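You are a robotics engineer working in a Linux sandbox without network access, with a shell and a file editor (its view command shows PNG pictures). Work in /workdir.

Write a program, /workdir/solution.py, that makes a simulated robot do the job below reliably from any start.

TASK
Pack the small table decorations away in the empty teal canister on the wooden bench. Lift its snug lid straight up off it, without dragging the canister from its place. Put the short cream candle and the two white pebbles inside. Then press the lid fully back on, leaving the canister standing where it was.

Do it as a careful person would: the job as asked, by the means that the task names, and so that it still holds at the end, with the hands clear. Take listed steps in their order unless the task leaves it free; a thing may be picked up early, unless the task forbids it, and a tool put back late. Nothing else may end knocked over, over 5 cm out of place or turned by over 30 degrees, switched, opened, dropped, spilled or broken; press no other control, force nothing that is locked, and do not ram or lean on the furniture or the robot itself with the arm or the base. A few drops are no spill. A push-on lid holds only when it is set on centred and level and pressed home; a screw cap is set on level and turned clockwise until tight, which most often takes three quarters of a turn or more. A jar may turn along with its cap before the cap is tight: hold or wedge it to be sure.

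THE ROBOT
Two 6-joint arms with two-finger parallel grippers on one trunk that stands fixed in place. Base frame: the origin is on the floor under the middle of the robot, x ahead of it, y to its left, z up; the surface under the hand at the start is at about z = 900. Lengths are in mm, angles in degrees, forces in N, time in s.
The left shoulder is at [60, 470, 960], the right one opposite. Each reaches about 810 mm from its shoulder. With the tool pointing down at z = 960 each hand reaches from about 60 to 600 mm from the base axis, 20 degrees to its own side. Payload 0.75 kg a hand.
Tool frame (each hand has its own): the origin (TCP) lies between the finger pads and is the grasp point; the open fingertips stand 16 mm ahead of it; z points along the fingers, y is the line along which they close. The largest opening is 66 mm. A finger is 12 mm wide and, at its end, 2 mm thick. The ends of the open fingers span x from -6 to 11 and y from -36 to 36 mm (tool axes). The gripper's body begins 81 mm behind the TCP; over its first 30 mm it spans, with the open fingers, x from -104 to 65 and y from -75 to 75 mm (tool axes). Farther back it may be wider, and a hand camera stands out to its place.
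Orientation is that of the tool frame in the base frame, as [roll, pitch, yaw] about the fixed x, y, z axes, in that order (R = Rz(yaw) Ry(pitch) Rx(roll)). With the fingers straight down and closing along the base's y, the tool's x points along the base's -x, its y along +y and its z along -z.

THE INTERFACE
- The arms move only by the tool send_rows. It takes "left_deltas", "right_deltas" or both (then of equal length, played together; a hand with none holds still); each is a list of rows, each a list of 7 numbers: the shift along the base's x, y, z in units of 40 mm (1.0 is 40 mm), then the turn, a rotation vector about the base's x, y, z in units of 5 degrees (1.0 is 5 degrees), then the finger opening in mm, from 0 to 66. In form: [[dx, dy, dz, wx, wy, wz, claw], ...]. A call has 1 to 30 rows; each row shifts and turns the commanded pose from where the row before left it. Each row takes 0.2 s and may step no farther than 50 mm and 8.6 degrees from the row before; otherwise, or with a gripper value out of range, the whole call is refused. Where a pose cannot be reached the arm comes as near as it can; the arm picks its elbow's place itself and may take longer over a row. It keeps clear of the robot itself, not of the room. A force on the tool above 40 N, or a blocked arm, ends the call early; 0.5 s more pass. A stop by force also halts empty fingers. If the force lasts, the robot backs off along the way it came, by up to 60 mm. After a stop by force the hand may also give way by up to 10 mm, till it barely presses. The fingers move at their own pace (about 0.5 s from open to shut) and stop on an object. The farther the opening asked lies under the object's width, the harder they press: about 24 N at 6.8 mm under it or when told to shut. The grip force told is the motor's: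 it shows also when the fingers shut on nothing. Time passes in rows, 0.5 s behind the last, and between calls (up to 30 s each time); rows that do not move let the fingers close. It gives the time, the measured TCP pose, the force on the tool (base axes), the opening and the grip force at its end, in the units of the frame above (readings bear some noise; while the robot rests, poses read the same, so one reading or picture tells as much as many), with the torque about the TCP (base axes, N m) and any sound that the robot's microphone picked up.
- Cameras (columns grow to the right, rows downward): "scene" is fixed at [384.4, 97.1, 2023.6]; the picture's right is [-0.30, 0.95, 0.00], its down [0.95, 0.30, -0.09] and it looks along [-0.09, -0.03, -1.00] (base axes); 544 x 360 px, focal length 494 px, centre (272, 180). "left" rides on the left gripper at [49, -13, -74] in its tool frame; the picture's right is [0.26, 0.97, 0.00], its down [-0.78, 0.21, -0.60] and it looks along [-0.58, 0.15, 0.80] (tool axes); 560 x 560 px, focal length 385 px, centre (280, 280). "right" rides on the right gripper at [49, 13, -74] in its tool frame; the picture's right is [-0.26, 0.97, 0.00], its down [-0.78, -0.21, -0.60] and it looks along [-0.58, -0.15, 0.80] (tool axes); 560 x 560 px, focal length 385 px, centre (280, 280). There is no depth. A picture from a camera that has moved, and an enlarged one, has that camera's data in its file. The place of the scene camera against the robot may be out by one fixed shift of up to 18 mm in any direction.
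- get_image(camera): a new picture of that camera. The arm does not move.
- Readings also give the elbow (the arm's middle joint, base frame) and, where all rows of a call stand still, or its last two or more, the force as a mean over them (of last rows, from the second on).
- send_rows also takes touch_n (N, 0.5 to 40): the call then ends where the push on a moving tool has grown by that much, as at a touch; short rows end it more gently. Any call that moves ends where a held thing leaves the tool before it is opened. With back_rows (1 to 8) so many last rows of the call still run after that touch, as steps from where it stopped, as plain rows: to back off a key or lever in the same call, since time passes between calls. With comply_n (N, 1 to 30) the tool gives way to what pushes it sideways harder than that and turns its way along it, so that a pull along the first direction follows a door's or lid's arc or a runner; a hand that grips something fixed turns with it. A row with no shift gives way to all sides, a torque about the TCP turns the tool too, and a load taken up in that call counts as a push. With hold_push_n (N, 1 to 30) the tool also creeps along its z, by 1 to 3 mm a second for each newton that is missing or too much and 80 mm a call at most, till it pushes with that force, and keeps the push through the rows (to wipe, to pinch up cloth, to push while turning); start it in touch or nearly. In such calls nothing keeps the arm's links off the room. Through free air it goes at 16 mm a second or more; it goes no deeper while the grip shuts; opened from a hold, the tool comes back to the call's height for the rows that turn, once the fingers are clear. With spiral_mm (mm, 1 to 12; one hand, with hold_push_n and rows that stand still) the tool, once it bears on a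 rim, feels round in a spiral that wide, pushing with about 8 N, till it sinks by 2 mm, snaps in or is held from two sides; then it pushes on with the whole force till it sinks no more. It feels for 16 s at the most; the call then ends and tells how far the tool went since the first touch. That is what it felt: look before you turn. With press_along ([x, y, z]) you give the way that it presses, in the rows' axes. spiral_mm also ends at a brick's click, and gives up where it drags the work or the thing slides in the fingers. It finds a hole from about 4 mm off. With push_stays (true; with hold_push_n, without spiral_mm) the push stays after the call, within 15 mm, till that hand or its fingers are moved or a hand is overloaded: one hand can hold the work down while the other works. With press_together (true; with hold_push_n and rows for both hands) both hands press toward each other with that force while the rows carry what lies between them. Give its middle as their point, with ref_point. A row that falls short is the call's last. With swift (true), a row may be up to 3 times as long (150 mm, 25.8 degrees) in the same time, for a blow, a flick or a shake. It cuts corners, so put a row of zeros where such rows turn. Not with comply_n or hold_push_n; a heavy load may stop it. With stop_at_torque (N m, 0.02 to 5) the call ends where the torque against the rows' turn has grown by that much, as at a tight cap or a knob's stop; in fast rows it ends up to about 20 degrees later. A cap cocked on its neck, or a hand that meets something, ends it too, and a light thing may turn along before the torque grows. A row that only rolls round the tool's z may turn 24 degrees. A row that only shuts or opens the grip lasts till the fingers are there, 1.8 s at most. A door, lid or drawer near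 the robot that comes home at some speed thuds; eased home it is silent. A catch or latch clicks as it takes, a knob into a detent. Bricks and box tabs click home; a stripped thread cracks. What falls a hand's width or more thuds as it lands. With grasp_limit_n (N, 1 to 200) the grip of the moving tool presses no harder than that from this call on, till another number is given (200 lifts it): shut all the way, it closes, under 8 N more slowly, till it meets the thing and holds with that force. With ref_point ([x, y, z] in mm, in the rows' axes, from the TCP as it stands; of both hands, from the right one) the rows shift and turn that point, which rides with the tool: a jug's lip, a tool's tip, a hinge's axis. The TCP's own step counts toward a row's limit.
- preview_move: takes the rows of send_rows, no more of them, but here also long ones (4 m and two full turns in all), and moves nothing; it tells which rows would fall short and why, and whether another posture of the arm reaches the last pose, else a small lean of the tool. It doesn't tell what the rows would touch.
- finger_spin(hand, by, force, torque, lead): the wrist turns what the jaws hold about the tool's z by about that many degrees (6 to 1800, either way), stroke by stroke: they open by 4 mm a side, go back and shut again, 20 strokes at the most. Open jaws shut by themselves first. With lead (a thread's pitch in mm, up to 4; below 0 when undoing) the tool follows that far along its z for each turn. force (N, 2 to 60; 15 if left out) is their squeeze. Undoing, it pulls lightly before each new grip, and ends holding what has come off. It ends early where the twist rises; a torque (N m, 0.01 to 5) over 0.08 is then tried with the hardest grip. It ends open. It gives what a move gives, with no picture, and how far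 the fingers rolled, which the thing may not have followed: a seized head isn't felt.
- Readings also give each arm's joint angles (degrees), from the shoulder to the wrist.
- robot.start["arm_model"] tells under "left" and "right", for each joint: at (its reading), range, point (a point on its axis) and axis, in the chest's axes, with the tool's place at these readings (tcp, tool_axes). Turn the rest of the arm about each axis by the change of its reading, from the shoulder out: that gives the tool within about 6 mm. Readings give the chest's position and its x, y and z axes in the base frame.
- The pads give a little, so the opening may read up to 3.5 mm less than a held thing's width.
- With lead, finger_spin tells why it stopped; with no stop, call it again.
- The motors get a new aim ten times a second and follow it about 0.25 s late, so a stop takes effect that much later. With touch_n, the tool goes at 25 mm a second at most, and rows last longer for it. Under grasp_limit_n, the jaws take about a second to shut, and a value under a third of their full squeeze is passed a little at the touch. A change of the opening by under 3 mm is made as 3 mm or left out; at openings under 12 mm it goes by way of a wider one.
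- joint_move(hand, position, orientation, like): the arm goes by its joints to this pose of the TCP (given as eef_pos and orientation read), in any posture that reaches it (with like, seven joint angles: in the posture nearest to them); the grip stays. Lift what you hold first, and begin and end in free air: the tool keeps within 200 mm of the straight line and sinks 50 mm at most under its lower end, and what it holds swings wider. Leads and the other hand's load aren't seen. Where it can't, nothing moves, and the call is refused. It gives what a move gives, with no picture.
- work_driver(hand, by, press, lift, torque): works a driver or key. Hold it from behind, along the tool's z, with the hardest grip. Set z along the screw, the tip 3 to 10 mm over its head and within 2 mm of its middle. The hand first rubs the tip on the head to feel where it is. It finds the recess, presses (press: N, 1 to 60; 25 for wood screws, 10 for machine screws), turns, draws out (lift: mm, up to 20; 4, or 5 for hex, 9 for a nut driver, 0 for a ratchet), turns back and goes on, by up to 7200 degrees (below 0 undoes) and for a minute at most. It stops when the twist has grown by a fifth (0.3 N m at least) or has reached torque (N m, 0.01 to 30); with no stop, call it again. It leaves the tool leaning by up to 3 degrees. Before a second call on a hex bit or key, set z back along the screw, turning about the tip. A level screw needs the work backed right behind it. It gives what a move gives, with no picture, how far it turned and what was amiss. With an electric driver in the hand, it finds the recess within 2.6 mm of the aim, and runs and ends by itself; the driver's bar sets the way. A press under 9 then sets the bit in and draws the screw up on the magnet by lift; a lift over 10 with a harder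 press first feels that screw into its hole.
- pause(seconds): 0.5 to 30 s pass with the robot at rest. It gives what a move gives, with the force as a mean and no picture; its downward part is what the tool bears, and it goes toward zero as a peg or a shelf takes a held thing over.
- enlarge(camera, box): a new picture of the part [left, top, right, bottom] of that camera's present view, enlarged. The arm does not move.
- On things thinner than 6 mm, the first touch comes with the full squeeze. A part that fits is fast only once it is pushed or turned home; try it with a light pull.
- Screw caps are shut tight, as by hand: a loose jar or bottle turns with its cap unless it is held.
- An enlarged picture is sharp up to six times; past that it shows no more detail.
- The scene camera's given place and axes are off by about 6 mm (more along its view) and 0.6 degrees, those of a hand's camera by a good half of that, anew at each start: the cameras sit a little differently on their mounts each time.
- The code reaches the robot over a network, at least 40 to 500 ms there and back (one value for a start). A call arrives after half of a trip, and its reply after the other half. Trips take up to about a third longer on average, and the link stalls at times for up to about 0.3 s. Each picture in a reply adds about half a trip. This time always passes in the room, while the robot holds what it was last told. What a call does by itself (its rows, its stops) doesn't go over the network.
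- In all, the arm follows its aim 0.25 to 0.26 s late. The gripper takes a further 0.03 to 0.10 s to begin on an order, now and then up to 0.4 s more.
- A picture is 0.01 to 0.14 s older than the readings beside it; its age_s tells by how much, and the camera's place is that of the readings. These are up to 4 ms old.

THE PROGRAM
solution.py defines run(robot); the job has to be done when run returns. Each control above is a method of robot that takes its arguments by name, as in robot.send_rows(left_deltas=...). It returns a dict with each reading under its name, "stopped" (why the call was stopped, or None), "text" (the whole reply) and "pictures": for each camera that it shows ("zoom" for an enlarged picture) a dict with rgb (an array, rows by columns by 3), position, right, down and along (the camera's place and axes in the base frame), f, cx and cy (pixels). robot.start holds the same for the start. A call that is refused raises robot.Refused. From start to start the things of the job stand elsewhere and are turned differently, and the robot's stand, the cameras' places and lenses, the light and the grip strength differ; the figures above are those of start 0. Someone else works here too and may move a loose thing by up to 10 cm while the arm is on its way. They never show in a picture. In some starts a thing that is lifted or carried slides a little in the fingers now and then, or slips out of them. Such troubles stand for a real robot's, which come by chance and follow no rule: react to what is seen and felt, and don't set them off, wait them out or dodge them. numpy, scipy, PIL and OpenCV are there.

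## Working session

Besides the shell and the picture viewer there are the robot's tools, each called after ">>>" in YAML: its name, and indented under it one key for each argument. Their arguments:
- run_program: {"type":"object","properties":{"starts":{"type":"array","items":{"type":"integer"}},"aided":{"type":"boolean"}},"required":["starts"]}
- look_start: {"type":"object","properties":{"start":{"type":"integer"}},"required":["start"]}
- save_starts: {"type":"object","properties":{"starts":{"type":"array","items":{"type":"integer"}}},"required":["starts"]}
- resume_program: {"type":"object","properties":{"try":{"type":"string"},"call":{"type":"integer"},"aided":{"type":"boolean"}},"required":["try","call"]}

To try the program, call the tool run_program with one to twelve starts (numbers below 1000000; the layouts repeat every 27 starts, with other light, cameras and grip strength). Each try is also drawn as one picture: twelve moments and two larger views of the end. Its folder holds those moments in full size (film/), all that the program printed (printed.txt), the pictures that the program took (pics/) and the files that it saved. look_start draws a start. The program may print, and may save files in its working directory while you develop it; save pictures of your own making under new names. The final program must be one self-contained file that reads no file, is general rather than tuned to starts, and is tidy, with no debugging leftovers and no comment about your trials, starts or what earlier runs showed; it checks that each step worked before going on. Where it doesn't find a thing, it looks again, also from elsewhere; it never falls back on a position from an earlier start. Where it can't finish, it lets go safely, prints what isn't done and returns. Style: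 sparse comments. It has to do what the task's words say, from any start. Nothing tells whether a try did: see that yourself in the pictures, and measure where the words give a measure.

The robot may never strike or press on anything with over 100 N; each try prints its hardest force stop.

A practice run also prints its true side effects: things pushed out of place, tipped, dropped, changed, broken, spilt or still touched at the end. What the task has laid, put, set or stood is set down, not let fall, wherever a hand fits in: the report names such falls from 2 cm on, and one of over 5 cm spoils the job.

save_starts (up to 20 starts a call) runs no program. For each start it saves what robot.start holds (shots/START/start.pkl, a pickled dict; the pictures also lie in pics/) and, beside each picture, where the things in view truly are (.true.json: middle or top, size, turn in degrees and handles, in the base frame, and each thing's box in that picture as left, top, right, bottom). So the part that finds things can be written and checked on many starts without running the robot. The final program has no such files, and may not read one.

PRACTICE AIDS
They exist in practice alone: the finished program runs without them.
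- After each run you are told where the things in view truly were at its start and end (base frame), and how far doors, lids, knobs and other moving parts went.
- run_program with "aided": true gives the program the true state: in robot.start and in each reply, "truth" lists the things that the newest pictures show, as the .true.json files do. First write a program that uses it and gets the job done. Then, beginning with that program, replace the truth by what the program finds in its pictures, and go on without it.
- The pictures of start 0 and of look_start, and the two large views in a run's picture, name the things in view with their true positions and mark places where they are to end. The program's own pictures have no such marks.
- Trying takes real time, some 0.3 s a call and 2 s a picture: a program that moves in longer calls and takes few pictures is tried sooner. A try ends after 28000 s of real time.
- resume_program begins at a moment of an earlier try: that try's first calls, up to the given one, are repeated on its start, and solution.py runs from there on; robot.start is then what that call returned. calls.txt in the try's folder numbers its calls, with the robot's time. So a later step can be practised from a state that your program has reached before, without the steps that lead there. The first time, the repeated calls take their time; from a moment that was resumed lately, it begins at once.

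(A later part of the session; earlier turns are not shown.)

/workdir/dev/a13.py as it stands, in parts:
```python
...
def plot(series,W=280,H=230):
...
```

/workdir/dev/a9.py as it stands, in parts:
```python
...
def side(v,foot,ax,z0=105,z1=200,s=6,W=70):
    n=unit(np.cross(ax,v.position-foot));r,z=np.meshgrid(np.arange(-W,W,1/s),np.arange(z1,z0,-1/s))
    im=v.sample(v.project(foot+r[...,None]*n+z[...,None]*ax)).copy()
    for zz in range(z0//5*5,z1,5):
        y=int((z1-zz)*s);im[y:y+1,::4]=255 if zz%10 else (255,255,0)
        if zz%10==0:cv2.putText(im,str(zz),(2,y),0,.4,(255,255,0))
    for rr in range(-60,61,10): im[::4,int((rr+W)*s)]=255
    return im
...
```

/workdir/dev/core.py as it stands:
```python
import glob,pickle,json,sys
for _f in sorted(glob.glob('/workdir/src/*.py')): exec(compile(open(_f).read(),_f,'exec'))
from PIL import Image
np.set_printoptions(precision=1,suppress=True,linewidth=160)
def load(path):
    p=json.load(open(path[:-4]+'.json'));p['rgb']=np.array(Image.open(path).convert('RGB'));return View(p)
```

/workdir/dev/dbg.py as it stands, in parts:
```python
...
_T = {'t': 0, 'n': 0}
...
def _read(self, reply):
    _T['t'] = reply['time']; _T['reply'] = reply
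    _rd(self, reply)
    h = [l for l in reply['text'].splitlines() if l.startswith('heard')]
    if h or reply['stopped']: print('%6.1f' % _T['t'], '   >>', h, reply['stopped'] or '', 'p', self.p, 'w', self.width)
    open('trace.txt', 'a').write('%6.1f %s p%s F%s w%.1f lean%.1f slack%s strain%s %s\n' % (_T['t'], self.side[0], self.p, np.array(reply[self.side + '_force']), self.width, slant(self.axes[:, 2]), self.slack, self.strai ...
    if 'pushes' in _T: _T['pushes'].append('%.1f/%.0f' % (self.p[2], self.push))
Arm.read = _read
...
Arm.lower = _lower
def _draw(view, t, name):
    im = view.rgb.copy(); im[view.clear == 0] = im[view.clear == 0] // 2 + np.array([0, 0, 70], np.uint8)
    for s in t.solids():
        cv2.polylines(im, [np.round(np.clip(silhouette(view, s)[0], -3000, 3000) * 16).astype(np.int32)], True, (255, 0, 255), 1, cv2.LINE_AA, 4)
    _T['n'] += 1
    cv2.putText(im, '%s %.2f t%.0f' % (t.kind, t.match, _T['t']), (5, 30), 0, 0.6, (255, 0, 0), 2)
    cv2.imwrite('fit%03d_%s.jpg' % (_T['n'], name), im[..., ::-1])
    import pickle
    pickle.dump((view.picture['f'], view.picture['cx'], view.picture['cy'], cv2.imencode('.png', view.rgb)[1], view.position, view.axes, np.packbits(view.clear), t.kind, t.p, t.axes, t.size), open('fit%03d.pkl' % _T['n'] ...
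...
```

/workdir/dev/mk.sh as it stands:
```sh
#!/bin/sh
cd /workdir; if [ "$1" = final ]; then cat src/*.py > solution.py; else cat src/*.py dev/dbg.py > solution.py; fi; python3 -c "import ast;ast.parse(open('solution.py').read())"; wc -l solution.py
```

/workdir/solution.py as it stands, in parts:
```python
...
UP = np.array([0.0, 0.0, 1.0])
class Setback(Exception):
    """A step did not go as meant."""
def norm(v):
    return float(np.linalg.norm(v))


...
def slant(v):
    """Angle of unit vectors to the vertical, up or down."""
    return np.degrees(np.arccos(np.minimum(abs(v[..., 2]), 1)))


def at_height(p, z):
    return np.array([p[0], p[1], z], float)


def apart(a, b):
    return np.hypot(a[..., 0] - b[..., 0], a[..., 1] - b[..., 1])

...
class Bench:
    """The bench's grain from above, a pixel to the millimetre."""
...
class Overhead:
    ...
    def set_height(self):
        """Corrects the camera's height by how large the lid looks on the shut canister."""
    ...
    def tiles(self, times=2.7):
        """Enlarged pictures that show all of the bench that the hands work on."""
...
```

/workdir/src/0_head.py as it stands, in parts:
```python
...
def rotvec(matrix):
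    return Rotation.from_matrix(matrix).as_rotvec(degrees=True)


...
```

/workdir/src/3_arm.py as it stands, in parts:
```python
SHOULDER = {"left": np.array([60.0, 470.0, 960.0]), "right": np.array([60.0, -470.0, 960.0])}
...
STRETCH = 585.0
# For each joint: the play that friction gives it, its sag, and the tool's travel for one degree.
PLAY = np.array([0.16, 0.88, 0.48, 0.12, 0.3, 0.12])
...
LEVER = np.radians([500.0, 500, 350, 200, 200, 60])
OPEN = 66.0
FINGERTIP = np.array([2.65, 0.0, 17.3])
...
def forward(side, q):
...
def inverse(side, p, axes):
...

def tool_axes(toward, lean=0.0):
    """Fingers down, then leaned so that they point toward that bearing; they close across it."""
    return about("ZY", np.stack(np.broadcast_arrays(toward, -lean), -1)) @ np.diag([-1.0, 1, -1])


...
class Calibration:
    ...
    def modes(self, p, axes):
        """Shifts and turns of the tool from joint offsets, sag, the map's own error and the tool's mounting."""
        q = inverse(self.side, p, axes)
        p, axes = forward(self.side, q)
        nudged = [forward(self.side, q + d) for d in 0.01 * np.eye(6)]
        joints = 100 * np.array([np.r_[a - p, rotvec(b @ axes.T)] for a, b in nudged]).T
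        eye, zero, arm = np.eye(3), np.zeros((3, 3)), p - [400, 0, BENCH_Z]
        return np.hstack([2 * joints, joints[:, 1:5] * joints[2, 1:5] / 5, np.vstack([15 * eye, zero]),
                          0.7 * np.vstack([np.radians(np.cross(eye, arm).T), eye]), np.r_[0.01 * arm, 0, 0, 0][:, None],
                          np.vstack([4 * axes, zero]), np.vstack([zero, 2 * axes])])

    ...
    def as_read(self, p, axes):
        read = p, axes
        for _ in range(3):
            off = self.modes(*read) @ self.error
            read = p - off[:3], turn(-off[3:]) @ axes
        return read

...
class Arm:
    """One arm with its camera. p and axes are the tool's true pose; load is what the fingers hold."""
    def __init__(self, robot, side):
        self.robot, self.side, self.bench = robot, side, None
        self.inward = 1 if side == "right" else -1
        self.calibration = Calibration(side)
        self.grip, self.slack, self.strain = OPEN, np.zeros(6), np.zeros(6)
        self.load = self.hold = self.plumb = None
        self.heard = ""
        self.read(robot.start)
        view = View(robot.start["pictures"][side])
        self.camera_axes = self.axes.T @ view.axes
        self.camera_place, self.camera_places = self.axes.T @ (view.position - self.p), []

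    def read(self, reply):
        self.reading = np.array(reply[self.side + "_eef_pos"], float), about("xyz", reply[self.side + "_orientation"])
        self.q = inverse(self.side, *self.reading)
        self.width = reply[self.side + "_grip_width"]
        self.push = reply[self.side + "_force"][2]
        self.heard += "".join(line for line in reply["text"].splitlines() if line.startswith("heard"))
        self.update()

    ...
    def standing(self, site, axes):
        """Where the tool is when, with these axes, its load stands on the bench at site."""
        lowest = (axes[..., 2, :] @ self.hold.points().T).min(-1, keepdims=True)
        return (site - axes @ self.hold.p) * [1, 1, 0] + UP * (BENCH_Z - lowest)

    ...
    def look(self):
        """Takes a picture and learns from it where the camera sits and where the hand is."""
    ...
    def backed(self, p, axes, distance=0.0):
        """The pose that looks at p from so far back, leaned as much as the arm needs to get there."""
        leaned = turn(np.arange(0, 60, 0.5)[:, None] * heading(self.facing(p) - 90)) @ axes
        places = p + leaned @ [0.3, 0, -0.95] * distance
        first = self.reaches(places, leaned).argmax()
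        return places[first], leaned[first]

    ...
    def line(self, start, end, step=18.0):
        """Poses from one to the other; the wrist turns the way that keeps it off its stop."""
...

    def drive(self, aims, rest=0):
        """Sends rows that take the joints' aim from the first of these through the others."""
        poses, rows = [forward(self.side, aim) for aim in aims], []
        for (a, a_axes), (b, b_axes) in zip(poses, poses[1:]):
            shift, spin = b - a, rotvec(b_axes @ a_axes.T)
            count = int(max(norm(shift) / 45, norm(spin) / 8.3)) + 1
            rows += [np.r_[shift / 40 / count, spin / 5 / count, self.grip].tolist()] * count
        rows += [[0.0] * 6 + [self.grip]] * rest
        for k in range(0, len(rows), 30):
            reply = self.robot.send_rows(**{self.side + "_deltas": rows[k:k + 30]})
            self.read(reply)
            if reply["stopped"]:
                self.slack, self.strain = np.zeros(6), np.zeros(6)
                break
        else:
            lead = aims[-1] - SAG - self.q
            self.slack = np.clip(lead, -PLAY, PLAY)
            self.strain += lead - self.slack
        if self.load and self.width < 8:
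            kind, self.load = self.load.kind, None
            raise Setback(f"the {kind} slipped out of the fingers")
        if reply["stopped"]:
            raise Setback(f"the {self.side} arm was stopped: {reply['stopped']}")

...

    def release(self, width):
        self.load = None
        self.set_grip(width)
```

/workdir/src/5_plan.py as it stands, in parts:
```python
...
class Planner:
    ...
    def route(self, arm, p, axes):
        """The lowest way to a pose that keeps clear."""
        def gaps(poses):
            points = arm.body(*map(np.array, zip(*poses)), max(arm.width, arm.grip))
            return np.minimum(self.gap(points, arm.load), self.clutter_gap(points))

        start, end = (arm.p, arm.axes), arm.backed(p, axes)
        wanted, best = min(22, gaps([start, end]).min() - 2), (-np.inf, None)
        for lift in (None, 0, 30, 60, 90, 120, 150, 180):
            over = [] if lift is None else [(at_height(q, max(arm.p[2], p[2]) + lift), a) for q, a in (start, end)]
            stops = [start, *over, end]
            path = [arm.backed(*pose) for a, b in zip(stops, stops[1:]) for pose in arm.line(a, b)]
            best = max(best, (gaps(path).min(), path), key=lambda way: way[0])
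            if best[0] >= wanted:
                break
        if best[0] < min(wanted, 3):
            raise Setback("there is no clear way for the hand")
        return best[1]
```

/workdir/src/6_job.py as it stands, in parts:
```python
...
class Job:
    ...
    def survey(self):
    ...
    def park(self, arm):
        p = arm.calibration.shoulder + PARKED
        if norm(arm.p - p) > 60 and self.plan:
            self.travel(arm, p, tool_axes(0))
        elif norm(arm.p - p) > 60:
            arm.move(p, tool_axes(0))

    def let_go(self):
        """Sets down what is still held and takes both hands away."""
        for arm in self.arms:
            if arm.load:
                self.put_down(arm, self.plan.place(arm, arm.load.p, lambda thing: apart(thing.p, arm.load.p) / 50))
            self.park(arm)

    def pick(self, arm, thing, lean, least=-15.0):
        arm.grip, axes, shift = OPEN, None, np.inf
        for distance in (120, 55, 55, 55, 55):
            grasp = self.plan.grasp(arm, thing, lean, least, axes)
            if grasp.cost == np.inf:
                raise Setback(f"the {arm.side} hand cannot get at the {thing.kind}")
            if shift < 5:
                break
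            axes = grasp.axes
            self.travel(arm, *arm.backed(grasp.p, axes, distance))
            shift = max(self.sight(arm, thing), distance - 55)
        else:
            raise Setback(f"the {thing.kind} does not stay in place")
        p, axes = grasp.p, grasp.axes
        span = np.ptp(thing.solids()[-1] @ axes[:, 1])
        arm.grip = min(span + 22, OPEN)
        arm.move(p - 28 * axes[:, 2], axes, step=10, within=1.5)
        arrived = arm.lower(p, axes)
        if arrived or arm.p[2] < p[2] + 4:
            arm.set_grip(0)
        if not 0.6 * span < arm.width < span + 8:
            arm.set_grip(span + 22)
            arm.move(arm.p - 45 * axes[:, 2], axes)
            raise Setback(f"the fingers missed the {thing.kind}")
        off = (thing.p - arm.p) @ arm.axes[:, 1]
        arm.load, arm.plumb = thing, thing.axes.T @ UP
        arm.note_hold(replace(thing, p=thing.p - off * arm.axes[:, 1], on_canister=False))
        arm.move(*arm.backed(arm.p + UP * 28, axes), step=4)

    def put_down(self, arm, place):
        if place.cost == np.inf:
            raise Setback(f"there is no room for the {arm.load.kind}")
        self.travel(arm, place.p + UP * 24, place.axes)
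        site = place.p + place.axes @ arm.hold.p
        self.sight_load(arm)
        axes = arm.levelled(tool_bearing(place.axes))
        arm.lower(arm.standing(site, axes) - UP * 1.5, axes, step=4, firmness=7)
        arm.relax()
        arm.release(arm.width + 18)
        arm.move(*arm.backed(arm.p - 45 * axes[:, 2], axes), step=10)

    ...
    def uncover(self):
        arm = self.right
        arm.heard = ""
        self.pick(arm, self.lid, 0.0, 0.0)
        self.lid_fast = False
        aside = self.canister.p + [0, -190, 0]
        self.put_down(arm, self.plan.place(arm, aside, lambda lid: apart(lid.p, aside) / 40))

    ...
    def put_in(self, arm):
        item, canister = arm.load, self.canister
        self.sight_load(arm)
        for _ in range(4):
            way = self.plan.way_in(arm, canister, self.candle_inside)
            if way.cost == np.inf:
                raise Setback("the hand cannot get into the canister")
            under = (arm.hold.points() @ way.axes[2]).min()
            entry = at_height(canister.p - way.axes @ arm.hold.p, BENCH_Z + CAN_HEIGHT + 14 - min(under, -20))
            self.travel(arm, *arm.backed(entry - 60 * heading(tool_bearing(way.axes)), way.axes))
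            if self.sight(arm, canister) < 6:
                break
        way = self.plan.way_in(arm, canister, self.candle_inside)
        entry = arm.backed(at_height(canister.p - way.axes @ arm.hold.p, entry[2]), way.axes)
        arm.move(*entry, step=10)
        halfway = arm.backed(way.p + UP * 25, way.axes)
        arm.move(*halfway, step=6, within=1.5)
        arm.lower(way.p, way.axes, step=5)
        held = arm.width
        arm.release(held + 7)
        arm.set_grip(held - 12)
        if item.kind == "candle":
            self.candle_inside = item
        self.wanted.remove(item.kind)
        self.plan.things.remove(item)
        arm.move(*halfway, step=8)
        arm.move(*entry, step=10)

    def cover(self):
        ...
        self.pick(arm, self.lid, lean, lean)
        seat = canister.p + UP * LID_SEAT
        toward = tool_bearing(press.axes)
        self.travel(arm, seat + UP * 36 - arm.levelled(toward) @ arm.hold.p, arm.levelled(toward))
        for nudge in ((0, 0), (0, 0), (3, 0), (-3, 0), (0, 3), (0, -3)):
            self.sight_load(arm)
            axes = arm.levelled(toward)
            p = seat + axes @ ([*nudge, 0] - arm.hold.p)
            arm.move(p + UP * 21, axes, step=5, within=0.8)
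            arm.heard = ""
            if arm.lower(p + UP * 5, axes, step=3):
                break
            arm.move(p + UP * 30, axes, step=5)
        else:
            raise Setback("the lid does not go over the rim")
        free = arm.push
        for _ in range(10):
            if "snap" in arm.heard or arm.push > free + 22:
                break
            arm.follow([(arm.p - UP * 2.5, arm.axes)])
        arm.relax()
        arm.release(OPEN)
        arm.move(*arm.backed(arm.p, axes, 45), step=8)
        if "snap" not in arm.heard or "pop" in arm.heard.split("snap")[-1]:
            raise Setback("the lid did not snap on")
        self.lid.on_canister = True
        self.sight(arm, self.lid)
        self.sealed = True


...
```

View /workdir/dev/v.png

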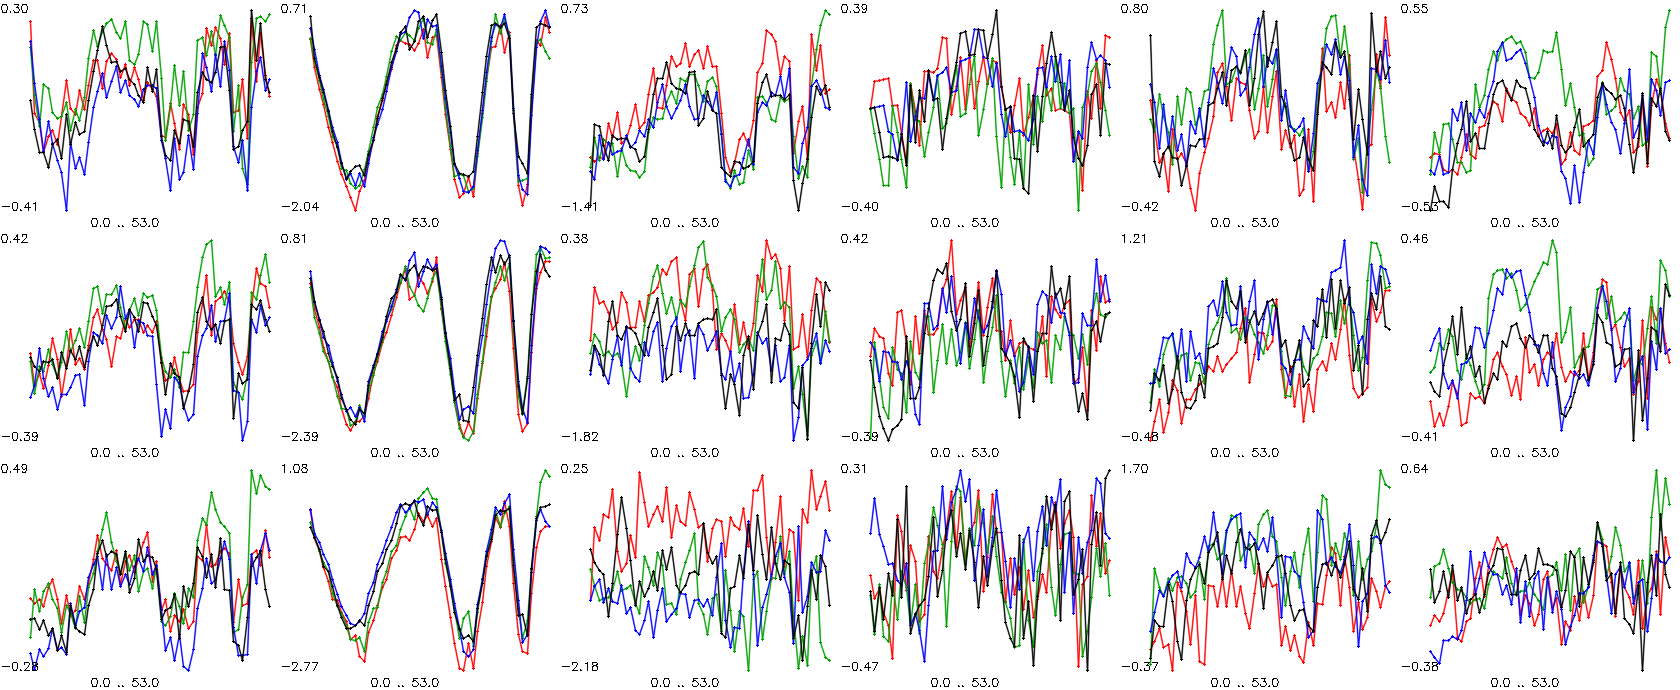

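```bash
cd /workdir/dev; cat > a14.py <<'E'
from a13 import *
np.set_printoptions(precision=2)
L=pickle.load(open('../runs/017_start0/log.pkl','rb'))
print(L[110]['text'])
for l in L[108:140]: print(l['tag'],l['aim'],l['q'],l['ja'])
rows=[]
for name in ('near','mid','far'):
    ims=[]
    for j in range(6):
        S=[]
        for s,c in ((0,(0,0,255)),(3,(0,160,0)),(8,(255,0,0)),(15,(0,0,0))):
            L=[l for l in pickle.load(open(f'../runs/017_start{s}/log.pkl','rb')) if l['tag'].startswith(name)]
            a=np.array([l['aim'][j] for l in L]);q=np.array([l['ja'][[0,1,3,4,5,6][j]] for l in L])
            S.append((np.arange(len(a)),a-q,c))
        ims.append(plot(S))
    rows.append(np.hstack(ims))
cv2.imwrite('v.png',np.vstack(rows))
E
python3 a14.py
```

```text
No module named 'matplotlib'
time: 112.5
left_eef_pos: [300.1, 470.0, 1157.4]
left_orientation: [179.9, -0.7, -180.0]
left_force: [0.4, 0.1, 0.4]
left_torque: [0.01, 0.02, -0.01]
left_grip_width: 66.0
left_finger_force: 0.0
left_joint angles: [0.1, -19.2, 0.0, 90.9, -0.2, 109.1, 0.0]
left_elbow: [17.9, 470.0, 1262.9]
right_eef_pos: [642.4, -369.5, 1120.1]
right_orientation: [-179.9, 32.3, -170.1]
right_force: [-4.7, 0.0, -0.5]
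right_torque: [-0.03, 0.44, -0.01]
right_grip_width: 66.0
right_finger_force: 0.0
right_joint angles: [9.8, 29.8, 0.0, 41.2, -0.1, 76.8, -0.1]
right_elbow: [257.9, -436.0, 1191.1]
right joints allow a turn about the tool's z of: [170.0, -170.0]
chest position: [0.1, -0.0, 960.0]
chest axes: [[1.0, 0.0, 0.0], [0.0, 1.0, 0.0], [0.0, 0.0, 1.0]]
far0 [10.   29.83 40.96 -0.   77.21  0.  ] [10.   29.53 42.29  0.1  77.37  0.15] [10.0, 29.5, 0.0, 42.3, 0.1, 77.4, 0.1]
far [ 9.9  29.58 40.71 -0.1  77.04 -0.1 ] [ 9.93 29.81 41.17  0.09 77.12  0.  ] [10.0, 29.8, 0.0, 41.2, 0.0, 77.1, 0.0]
far [ 9.8  29.33 40.46 -0.2  76.86 -0.2 ] [ 9.81 29.81 41.07 -0.05 76.81 -0.07] [9.8, 29.8, 0.0, 41.2, -0.1, 76.8, -0.1]
far [ 9.7  29.08 40.21 -0.3  76.69 -0.3 ] [ 9.74 29.87 40.51 -0.06 76.83 -0.21] [9.7, 29.8, 0.0, 40.6, -0.1, 76.8, -0.3]
far [ 9.6  28.83 39.96 -0.4  76.51 -0.4 ] [ 9.56 29.88 40.29 -0.11 76.63 -0.42] [9.5, 29.8, 0.0, 40.4, -0.1, 76.6, -0.5]
far [ 9.5  28.58 39.71 -0.5  76.34 -0.5 ] [ 9.43 29.99 39.7  -0.08 76.71 -0.62] [9.4, 29.9, 0.0, 39.9, -0.1, 76.6, -0.6]
far [ 9.4  28.33 39.46 -0.6  76.16 -0.6 ] [ 9.41 29.76 40.2  -0.73 75.63 -0.39] [9.4, 29.8, 0.0, 40.1, -0.8, 75.7, -0.4]
far [ 9.3  28.08 39.21 -0.7  75.99 -0.7 ] [ 9.4  29.74 40.19 -0.77 75.55 -0.47] [9.4, 29.8, 0.0, 40.1, -0.7, 75.7, -0.5]
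far [ 9.2  27.83 38.96 -0.8  75.81 -0.8 ] [ 9.19 29.66 39.85 -0.64 75.58 -0.66] [9.2, 29.8, 0.0, 39.5, -0.6, 75.9, -0.7]
far [ 9.1  27.58 38.71 -0.9  75.64 -0.9 ] [ 9.17 29.76 39.26 -0.92 75.75 -0.78] [9.2, 29.8, 0.0, 39.2, -0.9, 75.9, -0.9]
far [ 9.   27.33 38.46 -1.   75.46 -1.  ] [ 9.05 29.43 39.27 -0.96 75.06 -1.08] [9.1, 29.5, 0.0, 39.2, -1.0, 75.2, -1.1]
far [ 8.9  27.08 38.21 -1.1  75.29 -1.1 ] [ 8.86 29.59 38.   -0.82 75.58 -1.27] [8.9, 29.5, 0.0, 38.1, -0.8, 75.5, -1.3]
far [ 8.8  26.83 37.96 -1.2  75.11 -1.2 ] [ 8.81 29.42 38.11 -0.95 75.43 -1.19] [8.8, 29.4, 0.0, 38.1, -1.0, 75.5, -1.2]
far [ 8.9  27.08 38.21 -1.1  75.29 -1.1 ] [ 8.85 29.12 38.65 -1.15 74.79 -1.25] [8.8, 29.2, 0.0, 38.5, -1.1, 75.0, -1.3]
far [ 9.   27.33 38.46 -1.   75.46 -1.  ] [ 8.86 29.15 38.75 -0.92 74.97 -1.23] [8.8, 29.2, 0.0, 38.7, -0.9, 75.0, -1.3]
far [ 9.1  27.58 38.71 -0.9  75.64 -0.9 ] [ 8.86 29.11 38.91 -0.79 75.36 -1.19] [8.9, 29.2, 0.0, 38.8, -0.8, 75.5, -1.2]
far [ 9.2  27.83 38.96 -0.8  75.81 -0.8 ] [ 9.05 29.01 39.34 -0.81 75.23 -1.04] [9.1, 29.1, 0.0, 39.1, -0.8, 75.4, -1.1]
far [ 9.3  28.08 39.21 -0.7  75.99 -0.7 ] [ 9.17 29.1  39.17 -0.79 75.7  -0.96] [9.2, 29.1, 0.0, 39.2, -0.8, 75.7, -1.0]
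far [ 9.4  28.33 39.46 -0.6  76.16 -0.6 ] [ 9.3  28.94 40.04 -0.83 75.5  -0.77] [9.3, 29.1, 0.0, 39.8, -0.8, 75.7, -0.8]
far [ 9.5  28.58 39.71 -0.5  76.34 -0.5 ] [ 9.32 29.04 39.9  -0.51 76.05 -0.6 ] [9.3, 29.1, 0.0, 39.8, -0.5, 76.1, -0.7]
far [ 9.6  28.83 39.96 -0.4  76.51 -0.4 ] [ 9.55 29.04 40.33 -0.61 76.02 -0.3 ] [9.5, 29.0, 0.0, 40.3, -0.5, 76.1, -0.4]
far [ 9.7  29.08 40.21 -0.3  76.69 -0.3 ] [ 9.56 29.28 40.64 -0.27 76.48 -0.3 ] [9.6, 29.3, 0.0, 40.5, -0.3, 76.6, -0.3]
far [ 9.8  29.33 40.46 -0.2  76.86 -0.2 ] [ 9.64 29.6  40.49 -0.27 76.81 -0.16] [9.6, 29.6, 0.0, 40.5, -0.2, 76.8, -0.2]
far [ 9.9  29.58 40.71 -0.1  77.04 -0.1 ] [ 9.81 29.64 40.94 -0.21 76.62  0.05] [9.8, 29.5, 0.0, 41.1, -0.2, 76.5, 0.0]
far [10.   29.83 40.96 -0.   77.21  0.  ] [ 9.85 29.59 41.42 -0.23 76.5   0.1 ] [9.9, 29.6, 0.0, 41.4, -0.3, 76.5, 0.1]
far [10.1  30.08 41.21  0.1  77.39  0.1 ] [ 9.89 29.99 41.61  0.26 76.9   0.02] [9.9, 30.0, 0.0, 41.6, 0.2, 77.0, 0.0]
far [10.2  30.33 41.46  0.2  77.56  0.2 ] [ 9.95 30.13 42.33  0.23 76.94  0.08] [10.0, 30.2, 0.0, 42.2, 0.2, 77.0, 0.0]
far [10.3  30.58 41.71  0.3  77.74  0.3 ] [10.24 30.58 42.17  0.08 77.25  0.36] [10.3, 30.6, 0.0, 42.1, 0.1, 77.3, 0.3]
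far [10.4  30.83 41.96  0.4  77.91  0.4 ] [10.26 30.68 42.32  0.33 77.4   0.42] [10.3, 30.7, 0.0, 42.2, 0.3, 77.6, 0.4]
far [10.2  30.33 41.46  0.2  77.56  0.2 ] [10.25 30.97 41.84  0.13 77.68  0.45] [10.3, 31.1, 0.0, 41.7, 0.1, 77.8, 0.4]
far [10.   29.83 40.96 -0.   77.21  0.  ] [10.01 31.   41.77  0.2  77.13  0.14] [10.0, 31.0, 0.0, 41.7, 0.1, 77.2, 0.1]
far [ 9.8  29.33 40.46 -0.2  76.86 -0.2 ] [ 9.93 31.08 40.79 -0.17 77.04 -0.02] [9.9, 31.1, 0.0, 40.7, -0.1, 77.1, -0.1]
```

View /workdir/dev/v.png

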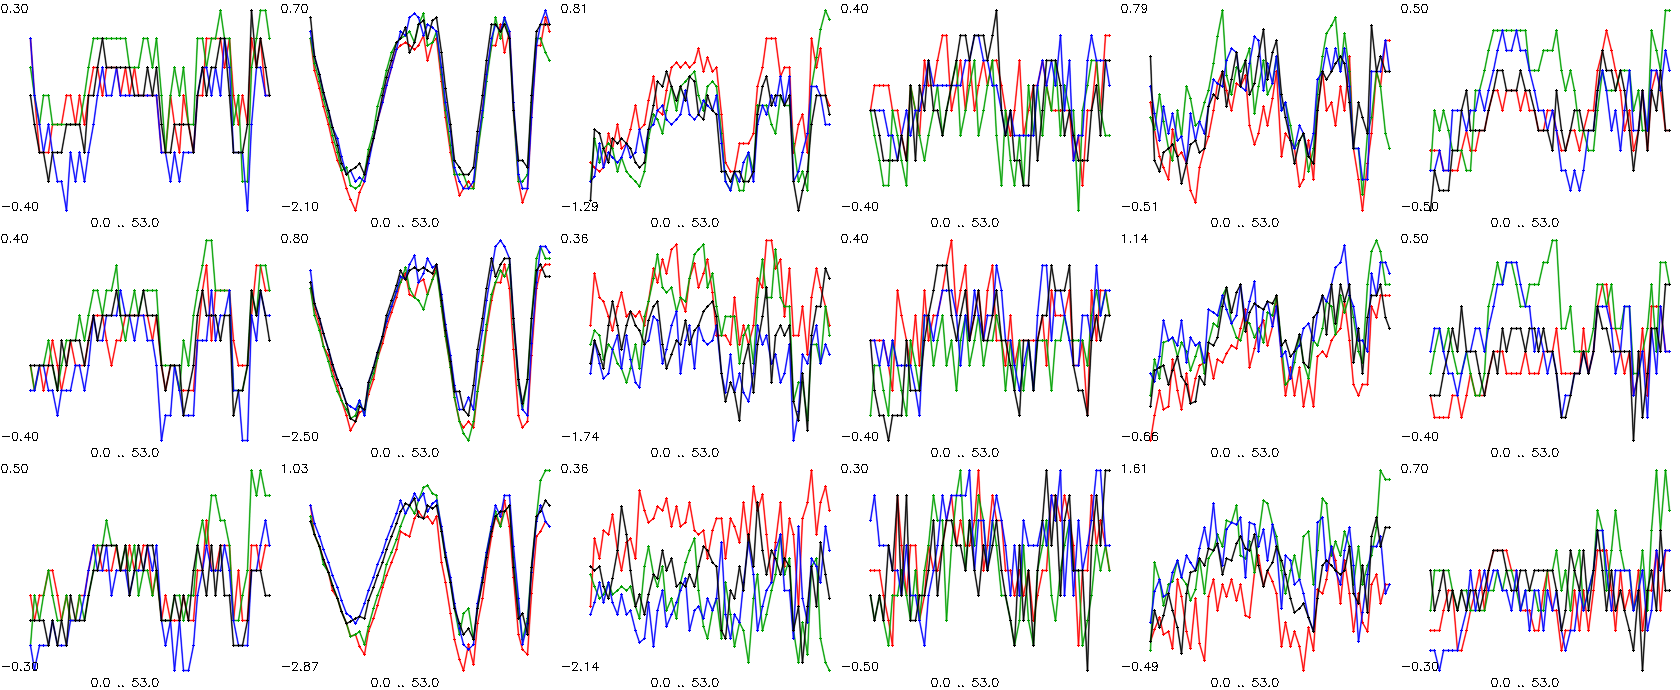

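```bash
cd /workdir/dev; cat > a15.py <<'E'
from a13 import *
np.set_printoptions(precision=2)
def jac(side,q):
    p,a=forward(side,q)
    return 100*np.array([np.r_[(b-p)/1000,np.radians(rotvec(c@a.T))] for b,c in (forward(side,q+d) for d in 0.01*np.eye(6))]).T*180/np.pi
if __name__=='__main__':
  rows=[]
  for name in ('near','mid','far'):
    ims=[]
    D={s:[l for l in pickle.load(open(f'../runs/017_start{s}/log.pkl','rb')) if l['tag'].startswith(name)] for s in (0,3,8,15)}
    for s in D:
        for l in D[s]: l['tau']=-jac('right',l['q']).T@np.r_[l['F'],l['T']]
    for j in range(6):
        S=[]
        for s,c in ((0,(0,0,255)),(3,(0,160,0)),(8,(255,0,0)),(15,(0,0,0))):
            L=D[s]
            lead=np.array([l['aim'][j]-l['q'][j] for l in L]);tau=np.array([l['tau'][j] for l in L])
            S.append((lead,tau,c))
            if j in(1,2): print(name,j,s,np.polyfit(lead,tau,1),tau.min(),tau.max())
        ims.append(plot(S))
    rows.append(np.hstack(ims))
  cv2.imwrite('v.png',np.vstack(rows))
E
python3 a15.py; grep -A16 "^ 400.5" ../runs/016_start8/trace.txt;  grep -B9 -A4 "snap" ../runs/016_start8/trace.txt
```

```text
No module named 'matplotlib'
near 1 0 [2.22 0.98] -3.6722880316195976 2.655581011526543
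near 1 3 [2.28 0.77] -3.7105479297176927 2.4145263662822107
near 1 8 [1.78 0.56] -3.3894216373403996 2.1616078157691776
near 1 15 [2.18 0.64] -3.4228418502428433 2.563804212403678
near 2 0 [4.54 0.82] -5.538446548198694 5.148272663281618
near 2 3 [3.39 1.47] -5.82069767259283 4.81419425713213
near 2 8 [5.14 2.8 ] -5.142120705664631 4.900053488035276
near 2 15 [5.62 2.8 ] -5.705020552131374 4.43977153191897
mid 1 0 [1.82 1.17] -4.805480921515868 3.1865883476016825
mid 1 3 [2.08 1.29] -4.42317856377256 3.3269181387814797
mid 1 8 [1.54 0.66] -4.273675663432154 3.0332589619740955
mid 1 15 [2.08 1.03] -4.1807709380889975 3.4607157129094928
mid 2 0 [4.34 1.25] -7.440732922671373 6.227375964818038
mid 2 3 [2.15 1.05] -7.026514197122211 5.152244949947988
mid 2 8 [1.62 1.69] -6.170065851067929 5.773578131685912
mid 2 15 [3.62 2.84] -7.014363430655081 5.243530476838583
far 1 0 [1.31 1.06] -5.6026054246629 4.382824730454242
far 1 3 [1.5  0.55] -5.613156282147501 3.9337960173262383
far 1 8 [1.41 0.44] -4.713914749307431 3.6586738064100786
far 1 15 [1.54 1.07] -4.862768477464232 4.174453067577865
far 2 0 [0.14 0.03] -7.915403780844159 6.892553269241873
far 2 3 [-0.24 -0.42] -7.45933621758059 7.026363791054289
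far 2 8 [ 0.   -0.09] -6.95099647744546 7.31081964163196
far 2 15 [2.66 3.13] -7.227965447436433 7.047702760673189
 400.5 r p[ 390.   -41.4 1110.5] F[-15.1 -19.5 -13.6] w19.4 lean20.2 slack[ 0.1 -0.9 -0.5  0.   0.3  0. ] strain[ 0.  -0.4 -0.1 -0.1  0.7  0.6] 
 403.1 r p[ 390.2  -39.  1089.4] F[15.1 18.3  6.5] w19.4 lean19.6 slack[ 0.2  0.8 -0.2 -0.1  0.1 -0.1] strain[ 0.1 -0.4 -0.1 -0.1  0.7  0.2] 
 403.9 r p[ 389.2  -41.9 1095. ] F[16.3 22.  11.2] w19.4 lean20.2 slack[ 0.2 -0.9  0.5 -0.1 -0.3 -0.1] strain[ 0.1 -1.4  0.4 -0.3  0.5  0.1] 
 404.7 r p[ 389.4  -41.7 1092.1] F[18.6 20.5  9.6] w19.4 lean20.2 slack[ 0.2 -0.9  0.5 -0.1 -0.3  0.1] strain[0. 0. 0. 0. 0. 0.] 
 405.6 r p[ 388.3  -41.7 1089.8] F[17.5 22.7  8.9] w19.4 lean20.2 slack[ 0.1 -0.9  0.5 -0.  -0.3  0.1] strain[ 0.  -0.1  0.1  0.   0.   0. ] 
 406.4 r p[ 388.9  -41.5 1088.5] F[14.6 21.4  9.4] w19.4 lean20.3 slack[ 0.  -0.8  0.3  0.1 -0.3  0.1] strain[ 0.  -0.1  0.1  0.1  0.   0. ] 
 407.4 r p[ 389.3  -41.8 1084.4] F[16.  22.8  9.6] w19.4 lean20.4 slack[-0.1 -0.9  0.5  0.  -0.3  0.1] strain[ 0.  -0.1  0.4  0.1 -0.2  0. ] 
 408.2 r p[ 388.8  -41.7 1080.9] F[17.1 21.   8.6] w19.4 lean20.5 slack[-0.  -0.8  0.2 -0.1 -0.   0.1] strain[ 0.  -0.1  0.4 -0.2 -0.2  0.1] 
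 409.0 r p[ 388.5  -42.1 1080.7] F[-2.  -4.4 -3.5] w19.4 lean20.4 slack[ 0.2 -0.4 -0.2 -0.1  0.3  0.1] strain[ 0.  -0.1  0.4 -0.2 -0.2  0.3] 
 409.8 r p[ 388.6  -42.2 1080.6] F[-6.  -5.7 -4.9] w19.4 lean20.4 slack[ 0.1  0.9 -0.5  0.1  0.3 -0.1] strain[ 0.   0.2  0.4 -0.2 -0.1  0.3] 
 410.6 r p[ 388.9  -42.2 1080.8] F[-13.6 -15.5 -11.9] w19.4 lean20.2 slack[-0.2  0.9 -0.5  0.1  0.3 -0.1] strain[ 0.   0.5  0.1 -0.1  0.1  0.1] 
 411.5 r p[ 389.3  -41.8 1076.6] F[14.7 19.4  9. ] w19.4 lean20.1 slack[-0.1  0.9 -0.3  0.   0.  -0.1] strain[ 0.   0.6  0.1 -0.1  0.1  0.1] 
 412.4 r p[ 389.6  -42.  1073.9] F[13.3 19.   7.8] w19.4 lean20.0 slack[-0.1 -0.9  0.4  0.1 -0.2 -0.1] strain[ 0.   0.5  0.1 -0.1  0.1  0.1] 
 413.2 r p[ 389.5  -42.1 1073.7] F[15.7 21.6 10.5] w19.4 lean20.3 slack[-0.  -0.9  0.5  0.  -0.3  0. ] strain[ 0.   0.4  0.2 -0.1 -0.   0.1] 
 414.1 r p[ 389.5  -42.1 1073.8] F[4.9 8.2 1.1] w19.4 lean20.3 slack[-0.  -0.7  0.5 -0.  -0.3 -0. ] strain[ 0.   0.4  0.3 -0.1 -0.   0.1] 
 415.5 r p[ 389.6  -42.1 1074.3] F[-0.5 -0.2 -4.4] w66.1 lean20.4 slack[ 0. -0.  0. -0. -0.  0.] strain[0. 0. 0. 0. 0. 0.] 
 417.3 r p[ 371.7  -62.8 1110.7] F[ 9.5 12.2  1.9] w66.1 lean20.0 slack[ 0.  0.  0. -0.  0.  0.] strain[0. 0. 0. 0. 0. 0.] 
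 512.9 r p[ 388.6  -42.1 1092.4] F[2.9 4.1 2.1] w19.7 lean20.4 slack[ 0.1 -0.8 -0.1 -0.  -0.1  0.1] strain[ 0.4 -1.7  0.5 -0.7  0.2  0.9] 
 513.7 r p[ 388.3  -42.4 1092.9] F[ -8.4 -10.8 -10.4] w19.7 lean20.2 slack[-0.2  0.9 -0.3  0.1  0.3 -0.1] strain[ 0.3 -1.7  0.5 -0.5  0.2  0.8] 
 514.5 r p[ 388.7  -42.3 1095.9] F[ -9.3 -12.1 -11.3] w19.7 lean20.5 slack[-0.2  0.9 -0.5  0.1  0.3 -0.1] strain[ 0.2 -1.6  0.2 -0.3  0.4  0.4] 
 515.4 r p[ 388.8  -41.9 1094.7] F[15.2 20.9 11.1] w19.7 lean20.6 slack[-0.1  0.9 -0.4 -0.1  0.3 -0.1] strain[0. 0. 0. 0. 0. 0.] 
 516.2 r p[ 389.   -42.1 1089.5] F[16.3 22.1  9.9] w19.7 lean20.6 slack[-0.1 -0.9  0.5 -0.1 -0.3  0.1] strain[ 0.  -0.   0.4  0.  -0.2  0.2] 
 517.1 r p[ 389.8  -43.1 1086.3] F[17.3 21.   9. ] w19.7 lean20.5 slack[ 0.  -0.8  0.2 -0.1  0.1  0.1] strain[ 0.  -0.   0.4 -0.2 -0.2  0.6] 
 517.9 r p[ 389.   -42.3 1084.7] F[10.8 11.2 12.5] w19.7 lean20.7 slack[ 0.2 -0.6  0.1  0.1  0.  -0.1] strain[ 0.1 -0.   0.4 -0.2 -0.2  0.5] 
 518.7 r p[ 388.   -42.  1081.8] F[3.7 4.2 6.3] w19.7 lean20.5 slack[ 0.1  0.9  0.1  0.1  0.1 -0.1] strain[ 0.1  0.2  0.4 -0.  -0.2  0.1] 
 519.5 r p[ 388.7  -42.  1074.1] F[7.2 6.7 9.6] w19.7 lean20.3 slack[ 0.1  0.9  0.3 -0.1 -0.2  0.1] strain[ 0.1  0.4  0.4 -0.  -0.2  0.3] 
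 520.3 r p[ 388.8  -42.4 1072. ] F[16.5 19.2 11.5] w19.7 lean20.5 slack[ 0.1  0.9 -0.4 -0.1  0.3  0.1] strain[ 0.1  0.5  0.4 -0.1 -0.   0.7] ['heard: snap']
 521.1 r p[ 388.9  -41.8 1072.1] F[12.2 17.7  8.2] w19.7 lean20.6 slack[ 0.1 -0.7  0.2  0.1  0.   0.1] strain[ 0.1  0.5  0.4 -0.1 -0.   0.7] 
 522.7 r p[ 388.9  -41.8 1072.5] F[ 1.1 -1.8 -4.5] w65.8 lean20.7 slack[ 0.  -0.   0.  -0.1  0.1  0.1] strain[0. 0. 0. 0. 0. 0.] 
 524.6 r p[ 370.2  -63.9 1107.1] F[ 2.5  4.4 -6.2] w65.8 lean19.8 slack[ 0.   0.  -0.  -0.1  0.2  0.1] strain[ 0.   0.   0.  -0.   0.   0.1] 
 531.0 r p[ 297.  -461.6 1180.2] F[ 2.1  1.5 -8.7] w65.8 lean1.7 slack[ 0.  -0.9  0.5 -0.1 -0.1  0. ] strain[ 0.  -0.   0.  -0.1  0.   0.1] 
```

View /workdir/dev/v.png

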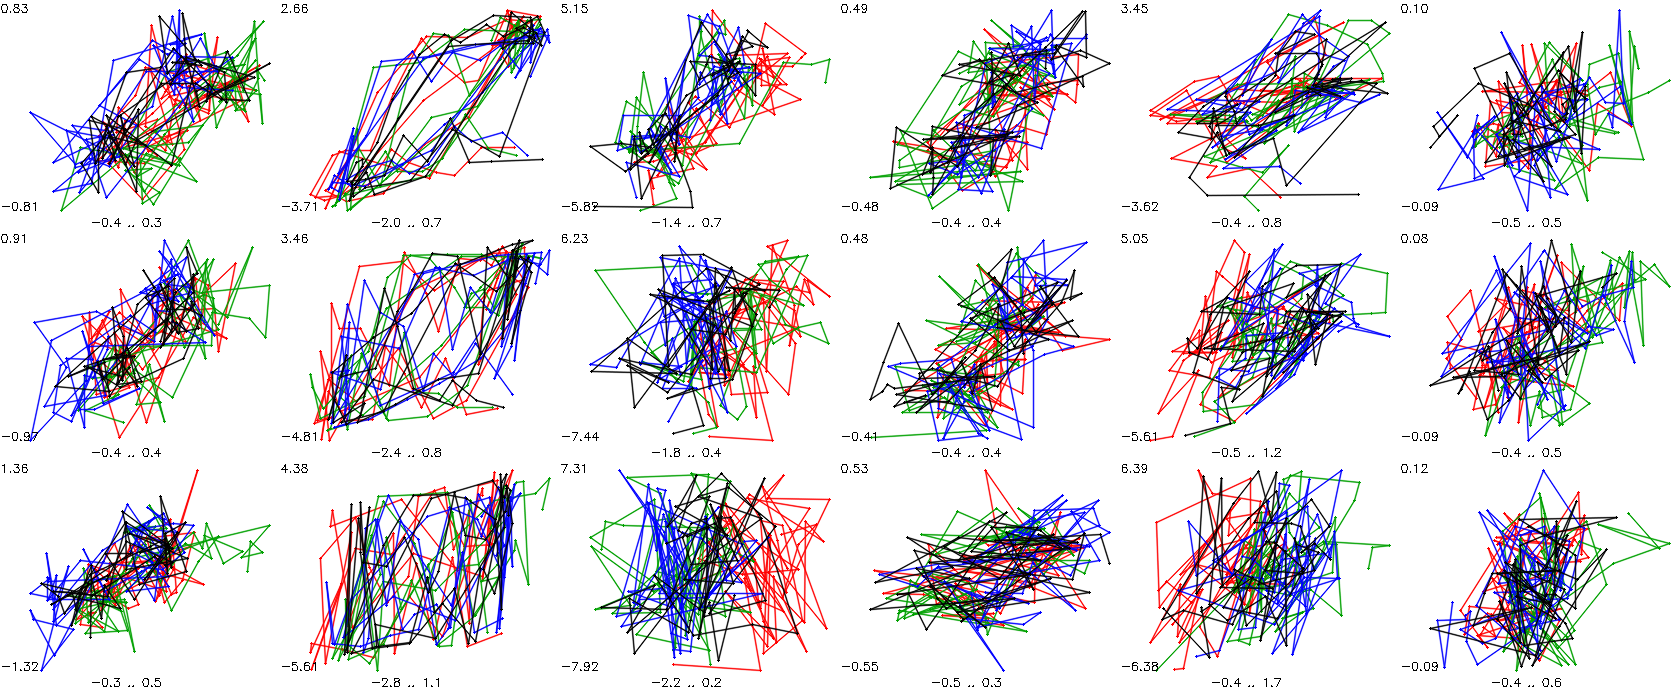

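```bash
cd /workdir; cp -r src dev/src_v1; python3 - <<'E'
def sub(f,a,b):
    s=open(f).read(); assert s.count(a)==1,(f,a,s.count(a)); open(f,'w').write(s.replace(a,b))
def between(f,a,b,new):
    s=open(f).read(); i=s.index(a); j=s.index(b,i) if b else len(s); open(f,'w').write(s[:i]+new+s[j:])
f='src/3_arm.py'
between(f,'# For each joint: the play','OPEN = 66.0','''# For each joint: the tool's travel for one degree, and the servo's stiffness in N mm a degree.
LEVER = np.radians([500.0, 500, 350, 200, 200, 60])
STIFFNESS = np.array([2600.0, 2600, 2600, 1300, 1300, 1300])
''')
sub(f,'''def tool_axes(toward''','''def lead(side, q, way):
    """How far each joint's aim must lie ahead, against friction and sag, to move it one way (1, -1) or hold it (0)."""
    play = 0.5 + 0.0016 * apart(forward(side, q)[0], SHOULDER[side])
    return np.array([0, 0.52 - play, -0.5, 0, 0.1, 0]) + way * np.array([0.16, play, 0.45, 0.12, 0.28, 0.12])


def jacobian(side, q):
    """The tool's shift and turn for one degree of each joint."""
    p, axes = forward(side, q)
    nudged = [forward(side, q + d) for d in 0.01 * np.eye(6)]
    return 100 * np.array([np.r_[a - p, rotvec(b @ axes.T)] for a, b in nudged]).T


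def tool_axes(toward''')
sub(f,'''        q = inverse(self.side, p, axes)
        p, axes = forward(self.side, q)
        nudged = [forward(self.side, q + d) for d in 0.01 * np.eye(6)]
        joints = 100 * np.array([np.r_[a - p, rotvec(b @ axes.T)] for a, b in nudged]).T
''','''        joints = jacobian(self.side, inverse(self.side, p, axes))
''')
sub(f,'self.grip, self.slack, self.strain = OPEN, np.zeros(6), np.zeros(6)','self.grip, self.way, self.bias = OPEN, np.zeros(6), np.zeros(6)')
sub(f,'''        self.read(robot.start)
''','''        self.read(robot.start)
        self.command = forward(side, self.aim(self.q))
''')
sub(f,'''        self.push = reply[self.side + "_force"][2]
''','')
between(f,'    def drive(self','    def release','''    def aim(self, q):
        return q + lead(self.side, q, self.way) + self.bias

    def drive(self, aims, rest=0):
        """Sends the rows that take the command through these joint aims."""
        rows = []
        for p, axes in (forward(self.side, aim) for aim in aims):
            shift, spin = p - self.command[0], rotvec(axes @ self.command[1].T)
            count = int(max(norm(shift) / 45, norm(spin) / 8.3)) + 1
            rows += [np.r_[shift / 40 / count, spin / 5 / count, self.grip].tolist()] * count
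            self.command = p, axes
        rows += [[0.0] * 6 + [self.grip]] * rest
        for k in range(0, len(rows), 30):
            reply = self.robot.send_rows(**{self.side + "_deltas": rows[k:k + 30]})
            self.read(reply)
            if reply["stopped"]:
                self.command, self.bias = self.reading, np.zeros(6)
                break
        if self.load and self.width < 8:
            kind, self.load = self.load.kind, None
            raise Setback(f"the {kind} slipped out of the fingers")
        if reply["stopped"]:
            raise Setback(f"the {self.side} arm was stopped: {reply['stopped']}")

    def follow(self, path):
        """Runs through true poses, and learns from how far each joint falls short."""
        q, aims = self.q, []
        for pose in path:
            goal = inverse(self.side, *self.calibration.as_read(*pose))
            way = np.sign(goal - q)
            moving = abs(goal - q) * LEVER > np.where(way == self.way, 0.2, 0.7)
            q, self.way = np.where(moving, goal, q), np.where(moving, way, self.way)
            aims.append(self.aim(q))
        self.drive(aims)
        self.bias = np.clip(self.bias + 0.6 * (q - self.q), -2.5, 2.5)

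    def move(self, p, axes, step=18.0):
        self.follow(self.line((self.p, self.axes), (p, axes), step))

    def lower(self, p, axes, step=5.0):
        """Goes down to p bit by bit; tells whether it got there without meeting something."""
        bias, rise = self.bias, jacobian(self.side, self.q)[2]
        for pose in self.line((self.p, self.axes), (p, axes), step) + [(p, axes)] * 3:
            self.follow([pose])
            if self.p[2] < p[2] + 1:
                return True
            if self.p[2] > pose[0][2] + 1.5 and rise @ (bias - self.bias) > 9:
                break
        self.bias = bias
        self.relax()
        return self.p[2] < p[2] + 4

    def press(self, until):
        """Pushes straight down, harder and harder, till that sound is heard."""
        q, levers = self.q, -np.degrees(jacobian(self.side, self.q)[2])
        self.way = np.where(abs(levers) > 40, np.sign(levers), 0)
        for force in np.arange(1.5, 30, 1.5):
            if until in self.heard:
                break
            self.drive([self.aim(q) + force * levers / STIFFNESS])
        self.relax()

    def relax(self):
        """Takes back any push against something."""
        self.way = np.zeros(6)
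        self.drive([self.aim(self.q)])

    def set_grip(self, width):
        self.grip = float(min(width, OPEN))
        self.drive([], rest=3)

''')
f='src/5_plan.py'
between(f,'        start, end = (arm.p',None,'''        start, end = (arm.p, arm.axes), arm.backed(p, axes)
        at_ends, ways = gaps([start, end]), []
        for lift in (None, 0, 25, 50, 75, 100, 130, 160):
            over = [] if lift is None else [(at_height(q, max(arm.p[2], p[2]) + lift), a) for q, a in (start, end)]
            stops = [start, *over, end]
            path = [arm.backed(*pose) for a, b in zip(stops, stops[1:]) for pose in arm.line(a, b)]
            from_ends = np.array([[norm(q - start[0]), norm(q - end[0])] for q, _ in path])
            gap = gaps(path)
            lack = (np.minimum((at_ends + 0.5 * from_ends).min(1) - 2, 28) - gap).max()
            if lack <= 0:
                return path
            if gap.min() > min(at_ends.min() - 3, 8):
                ways.append((lack + len(path) / 10, path))
        if not ways:
            raise Setback("there is no clear way for the hand")
        return min(ways, key=lambda way: way[0])[1]
''')
f='src/6_job.py'
sub(f,'arm.move(p - 28 * axes[:, 2], axes, step=10, within=1.5)','arm.move(p - 32 * axes[:, 2], axes, step=10)')
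sub(f,'''        arrived = arm.lower(p, axes)
        if arrived or arm.p[2] < p[2] + 4:
''','''        if arm.lower(p, axes):
''')
sub(f,'''        arm.move(*arm.backed(arm.p + UP * 28, axes), step=4)
''','''        held = arm.p
        for height in (15, 28, 42) if thing.kind == "lid" else (25,):
            arm.move(*arm.backed(held + UP * height, axes), step=4)
''')
sub(f,'''        arm.lower(arm.standing(site, axes) - UP * 1.5, axes, step=4, firmness=7)
''','''        arm.lower(arm.standing(site, axes) - UP, axes, step=4)
''')
sub(f,'arm.move(*halfway, step=6, within=1.5)','arm.move(*halfway, step=6)')
sub(f,'arm.move(p + UP * 21, axes, step=5, within=0.8)','arm.move(p + UP * 28, axes, step=5)')
between(f,'        free = arm.push','        arm.release(OPEN)','        arm.press("snap")\n')
f='dev/dbg.py'
sub(f,"""slack%s strain%s %s\\n' % (_T['t'], self.side[0], self.p, np.array(reply[self.side + '_force']), self.width, slant(self.axes[:, 2]), self.slack, self.strain, h or ''))""","""way%s bias%s %s\\n' % (_T['t'], self.side[0], self.p, np.array(reply[self.side + '_force']), self.width, slant(self.axes[:, 2]), self.way.astype(int), self.bias, h or ''))""")
sub(f,"_T['pushes'].append('%.1f/%.0f' % (self.p[2], self.push))","_T['pushes'].append('%.1f' % self.p[2])")
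sub(f,"def _draw(","""_pr = Arm.press
def _press(self, *a):
    _T['pushes'] = []; p = self.p
    try: _pr(self, *a)
    finally: print('%6.1f' % _T['t'], '   press from', p, 'moved', self.p - p, ' '.join(_T.pop('pushes')))
Arm.press = _press
_fo = Arm.follow
def _follow(self, path):
    b = self.bias; _fo(self, path)
    import pickle
    pickle.dump(dict(side=self.side, n=len(path), goal=inverse(self.side, *self.calibration.as_read(*path[-1])), q=self.q, way=self.way, bias=b, err=self.p - path[-1][0], load=self.load and self.load.kind, t=_T['t']), open('moves.pkl', 'ab'))
Arm.follow = _follow
def _draw(""")
E
cat > dev/e13.py <<'E'

def _do(self):
    for arm in self.arms: self.park(arm)
    self.scene.set_height()
    bench = Bench(self.scene.tiles())
    for arm in self.arms:
        arm.bench = bench; arm.look()
    self.wanted = []
    for k in range(6):
        try:
            self.survey()
            self.uncover() if self.lid.on_canister else self.cover()
        except Setback as e: print('Trying again', e)
        self.let_go()
Job.do = _do
E
dev/mk.sh; cat dev/e13.py >> solution.py
```

```text
1235 solution.py
```

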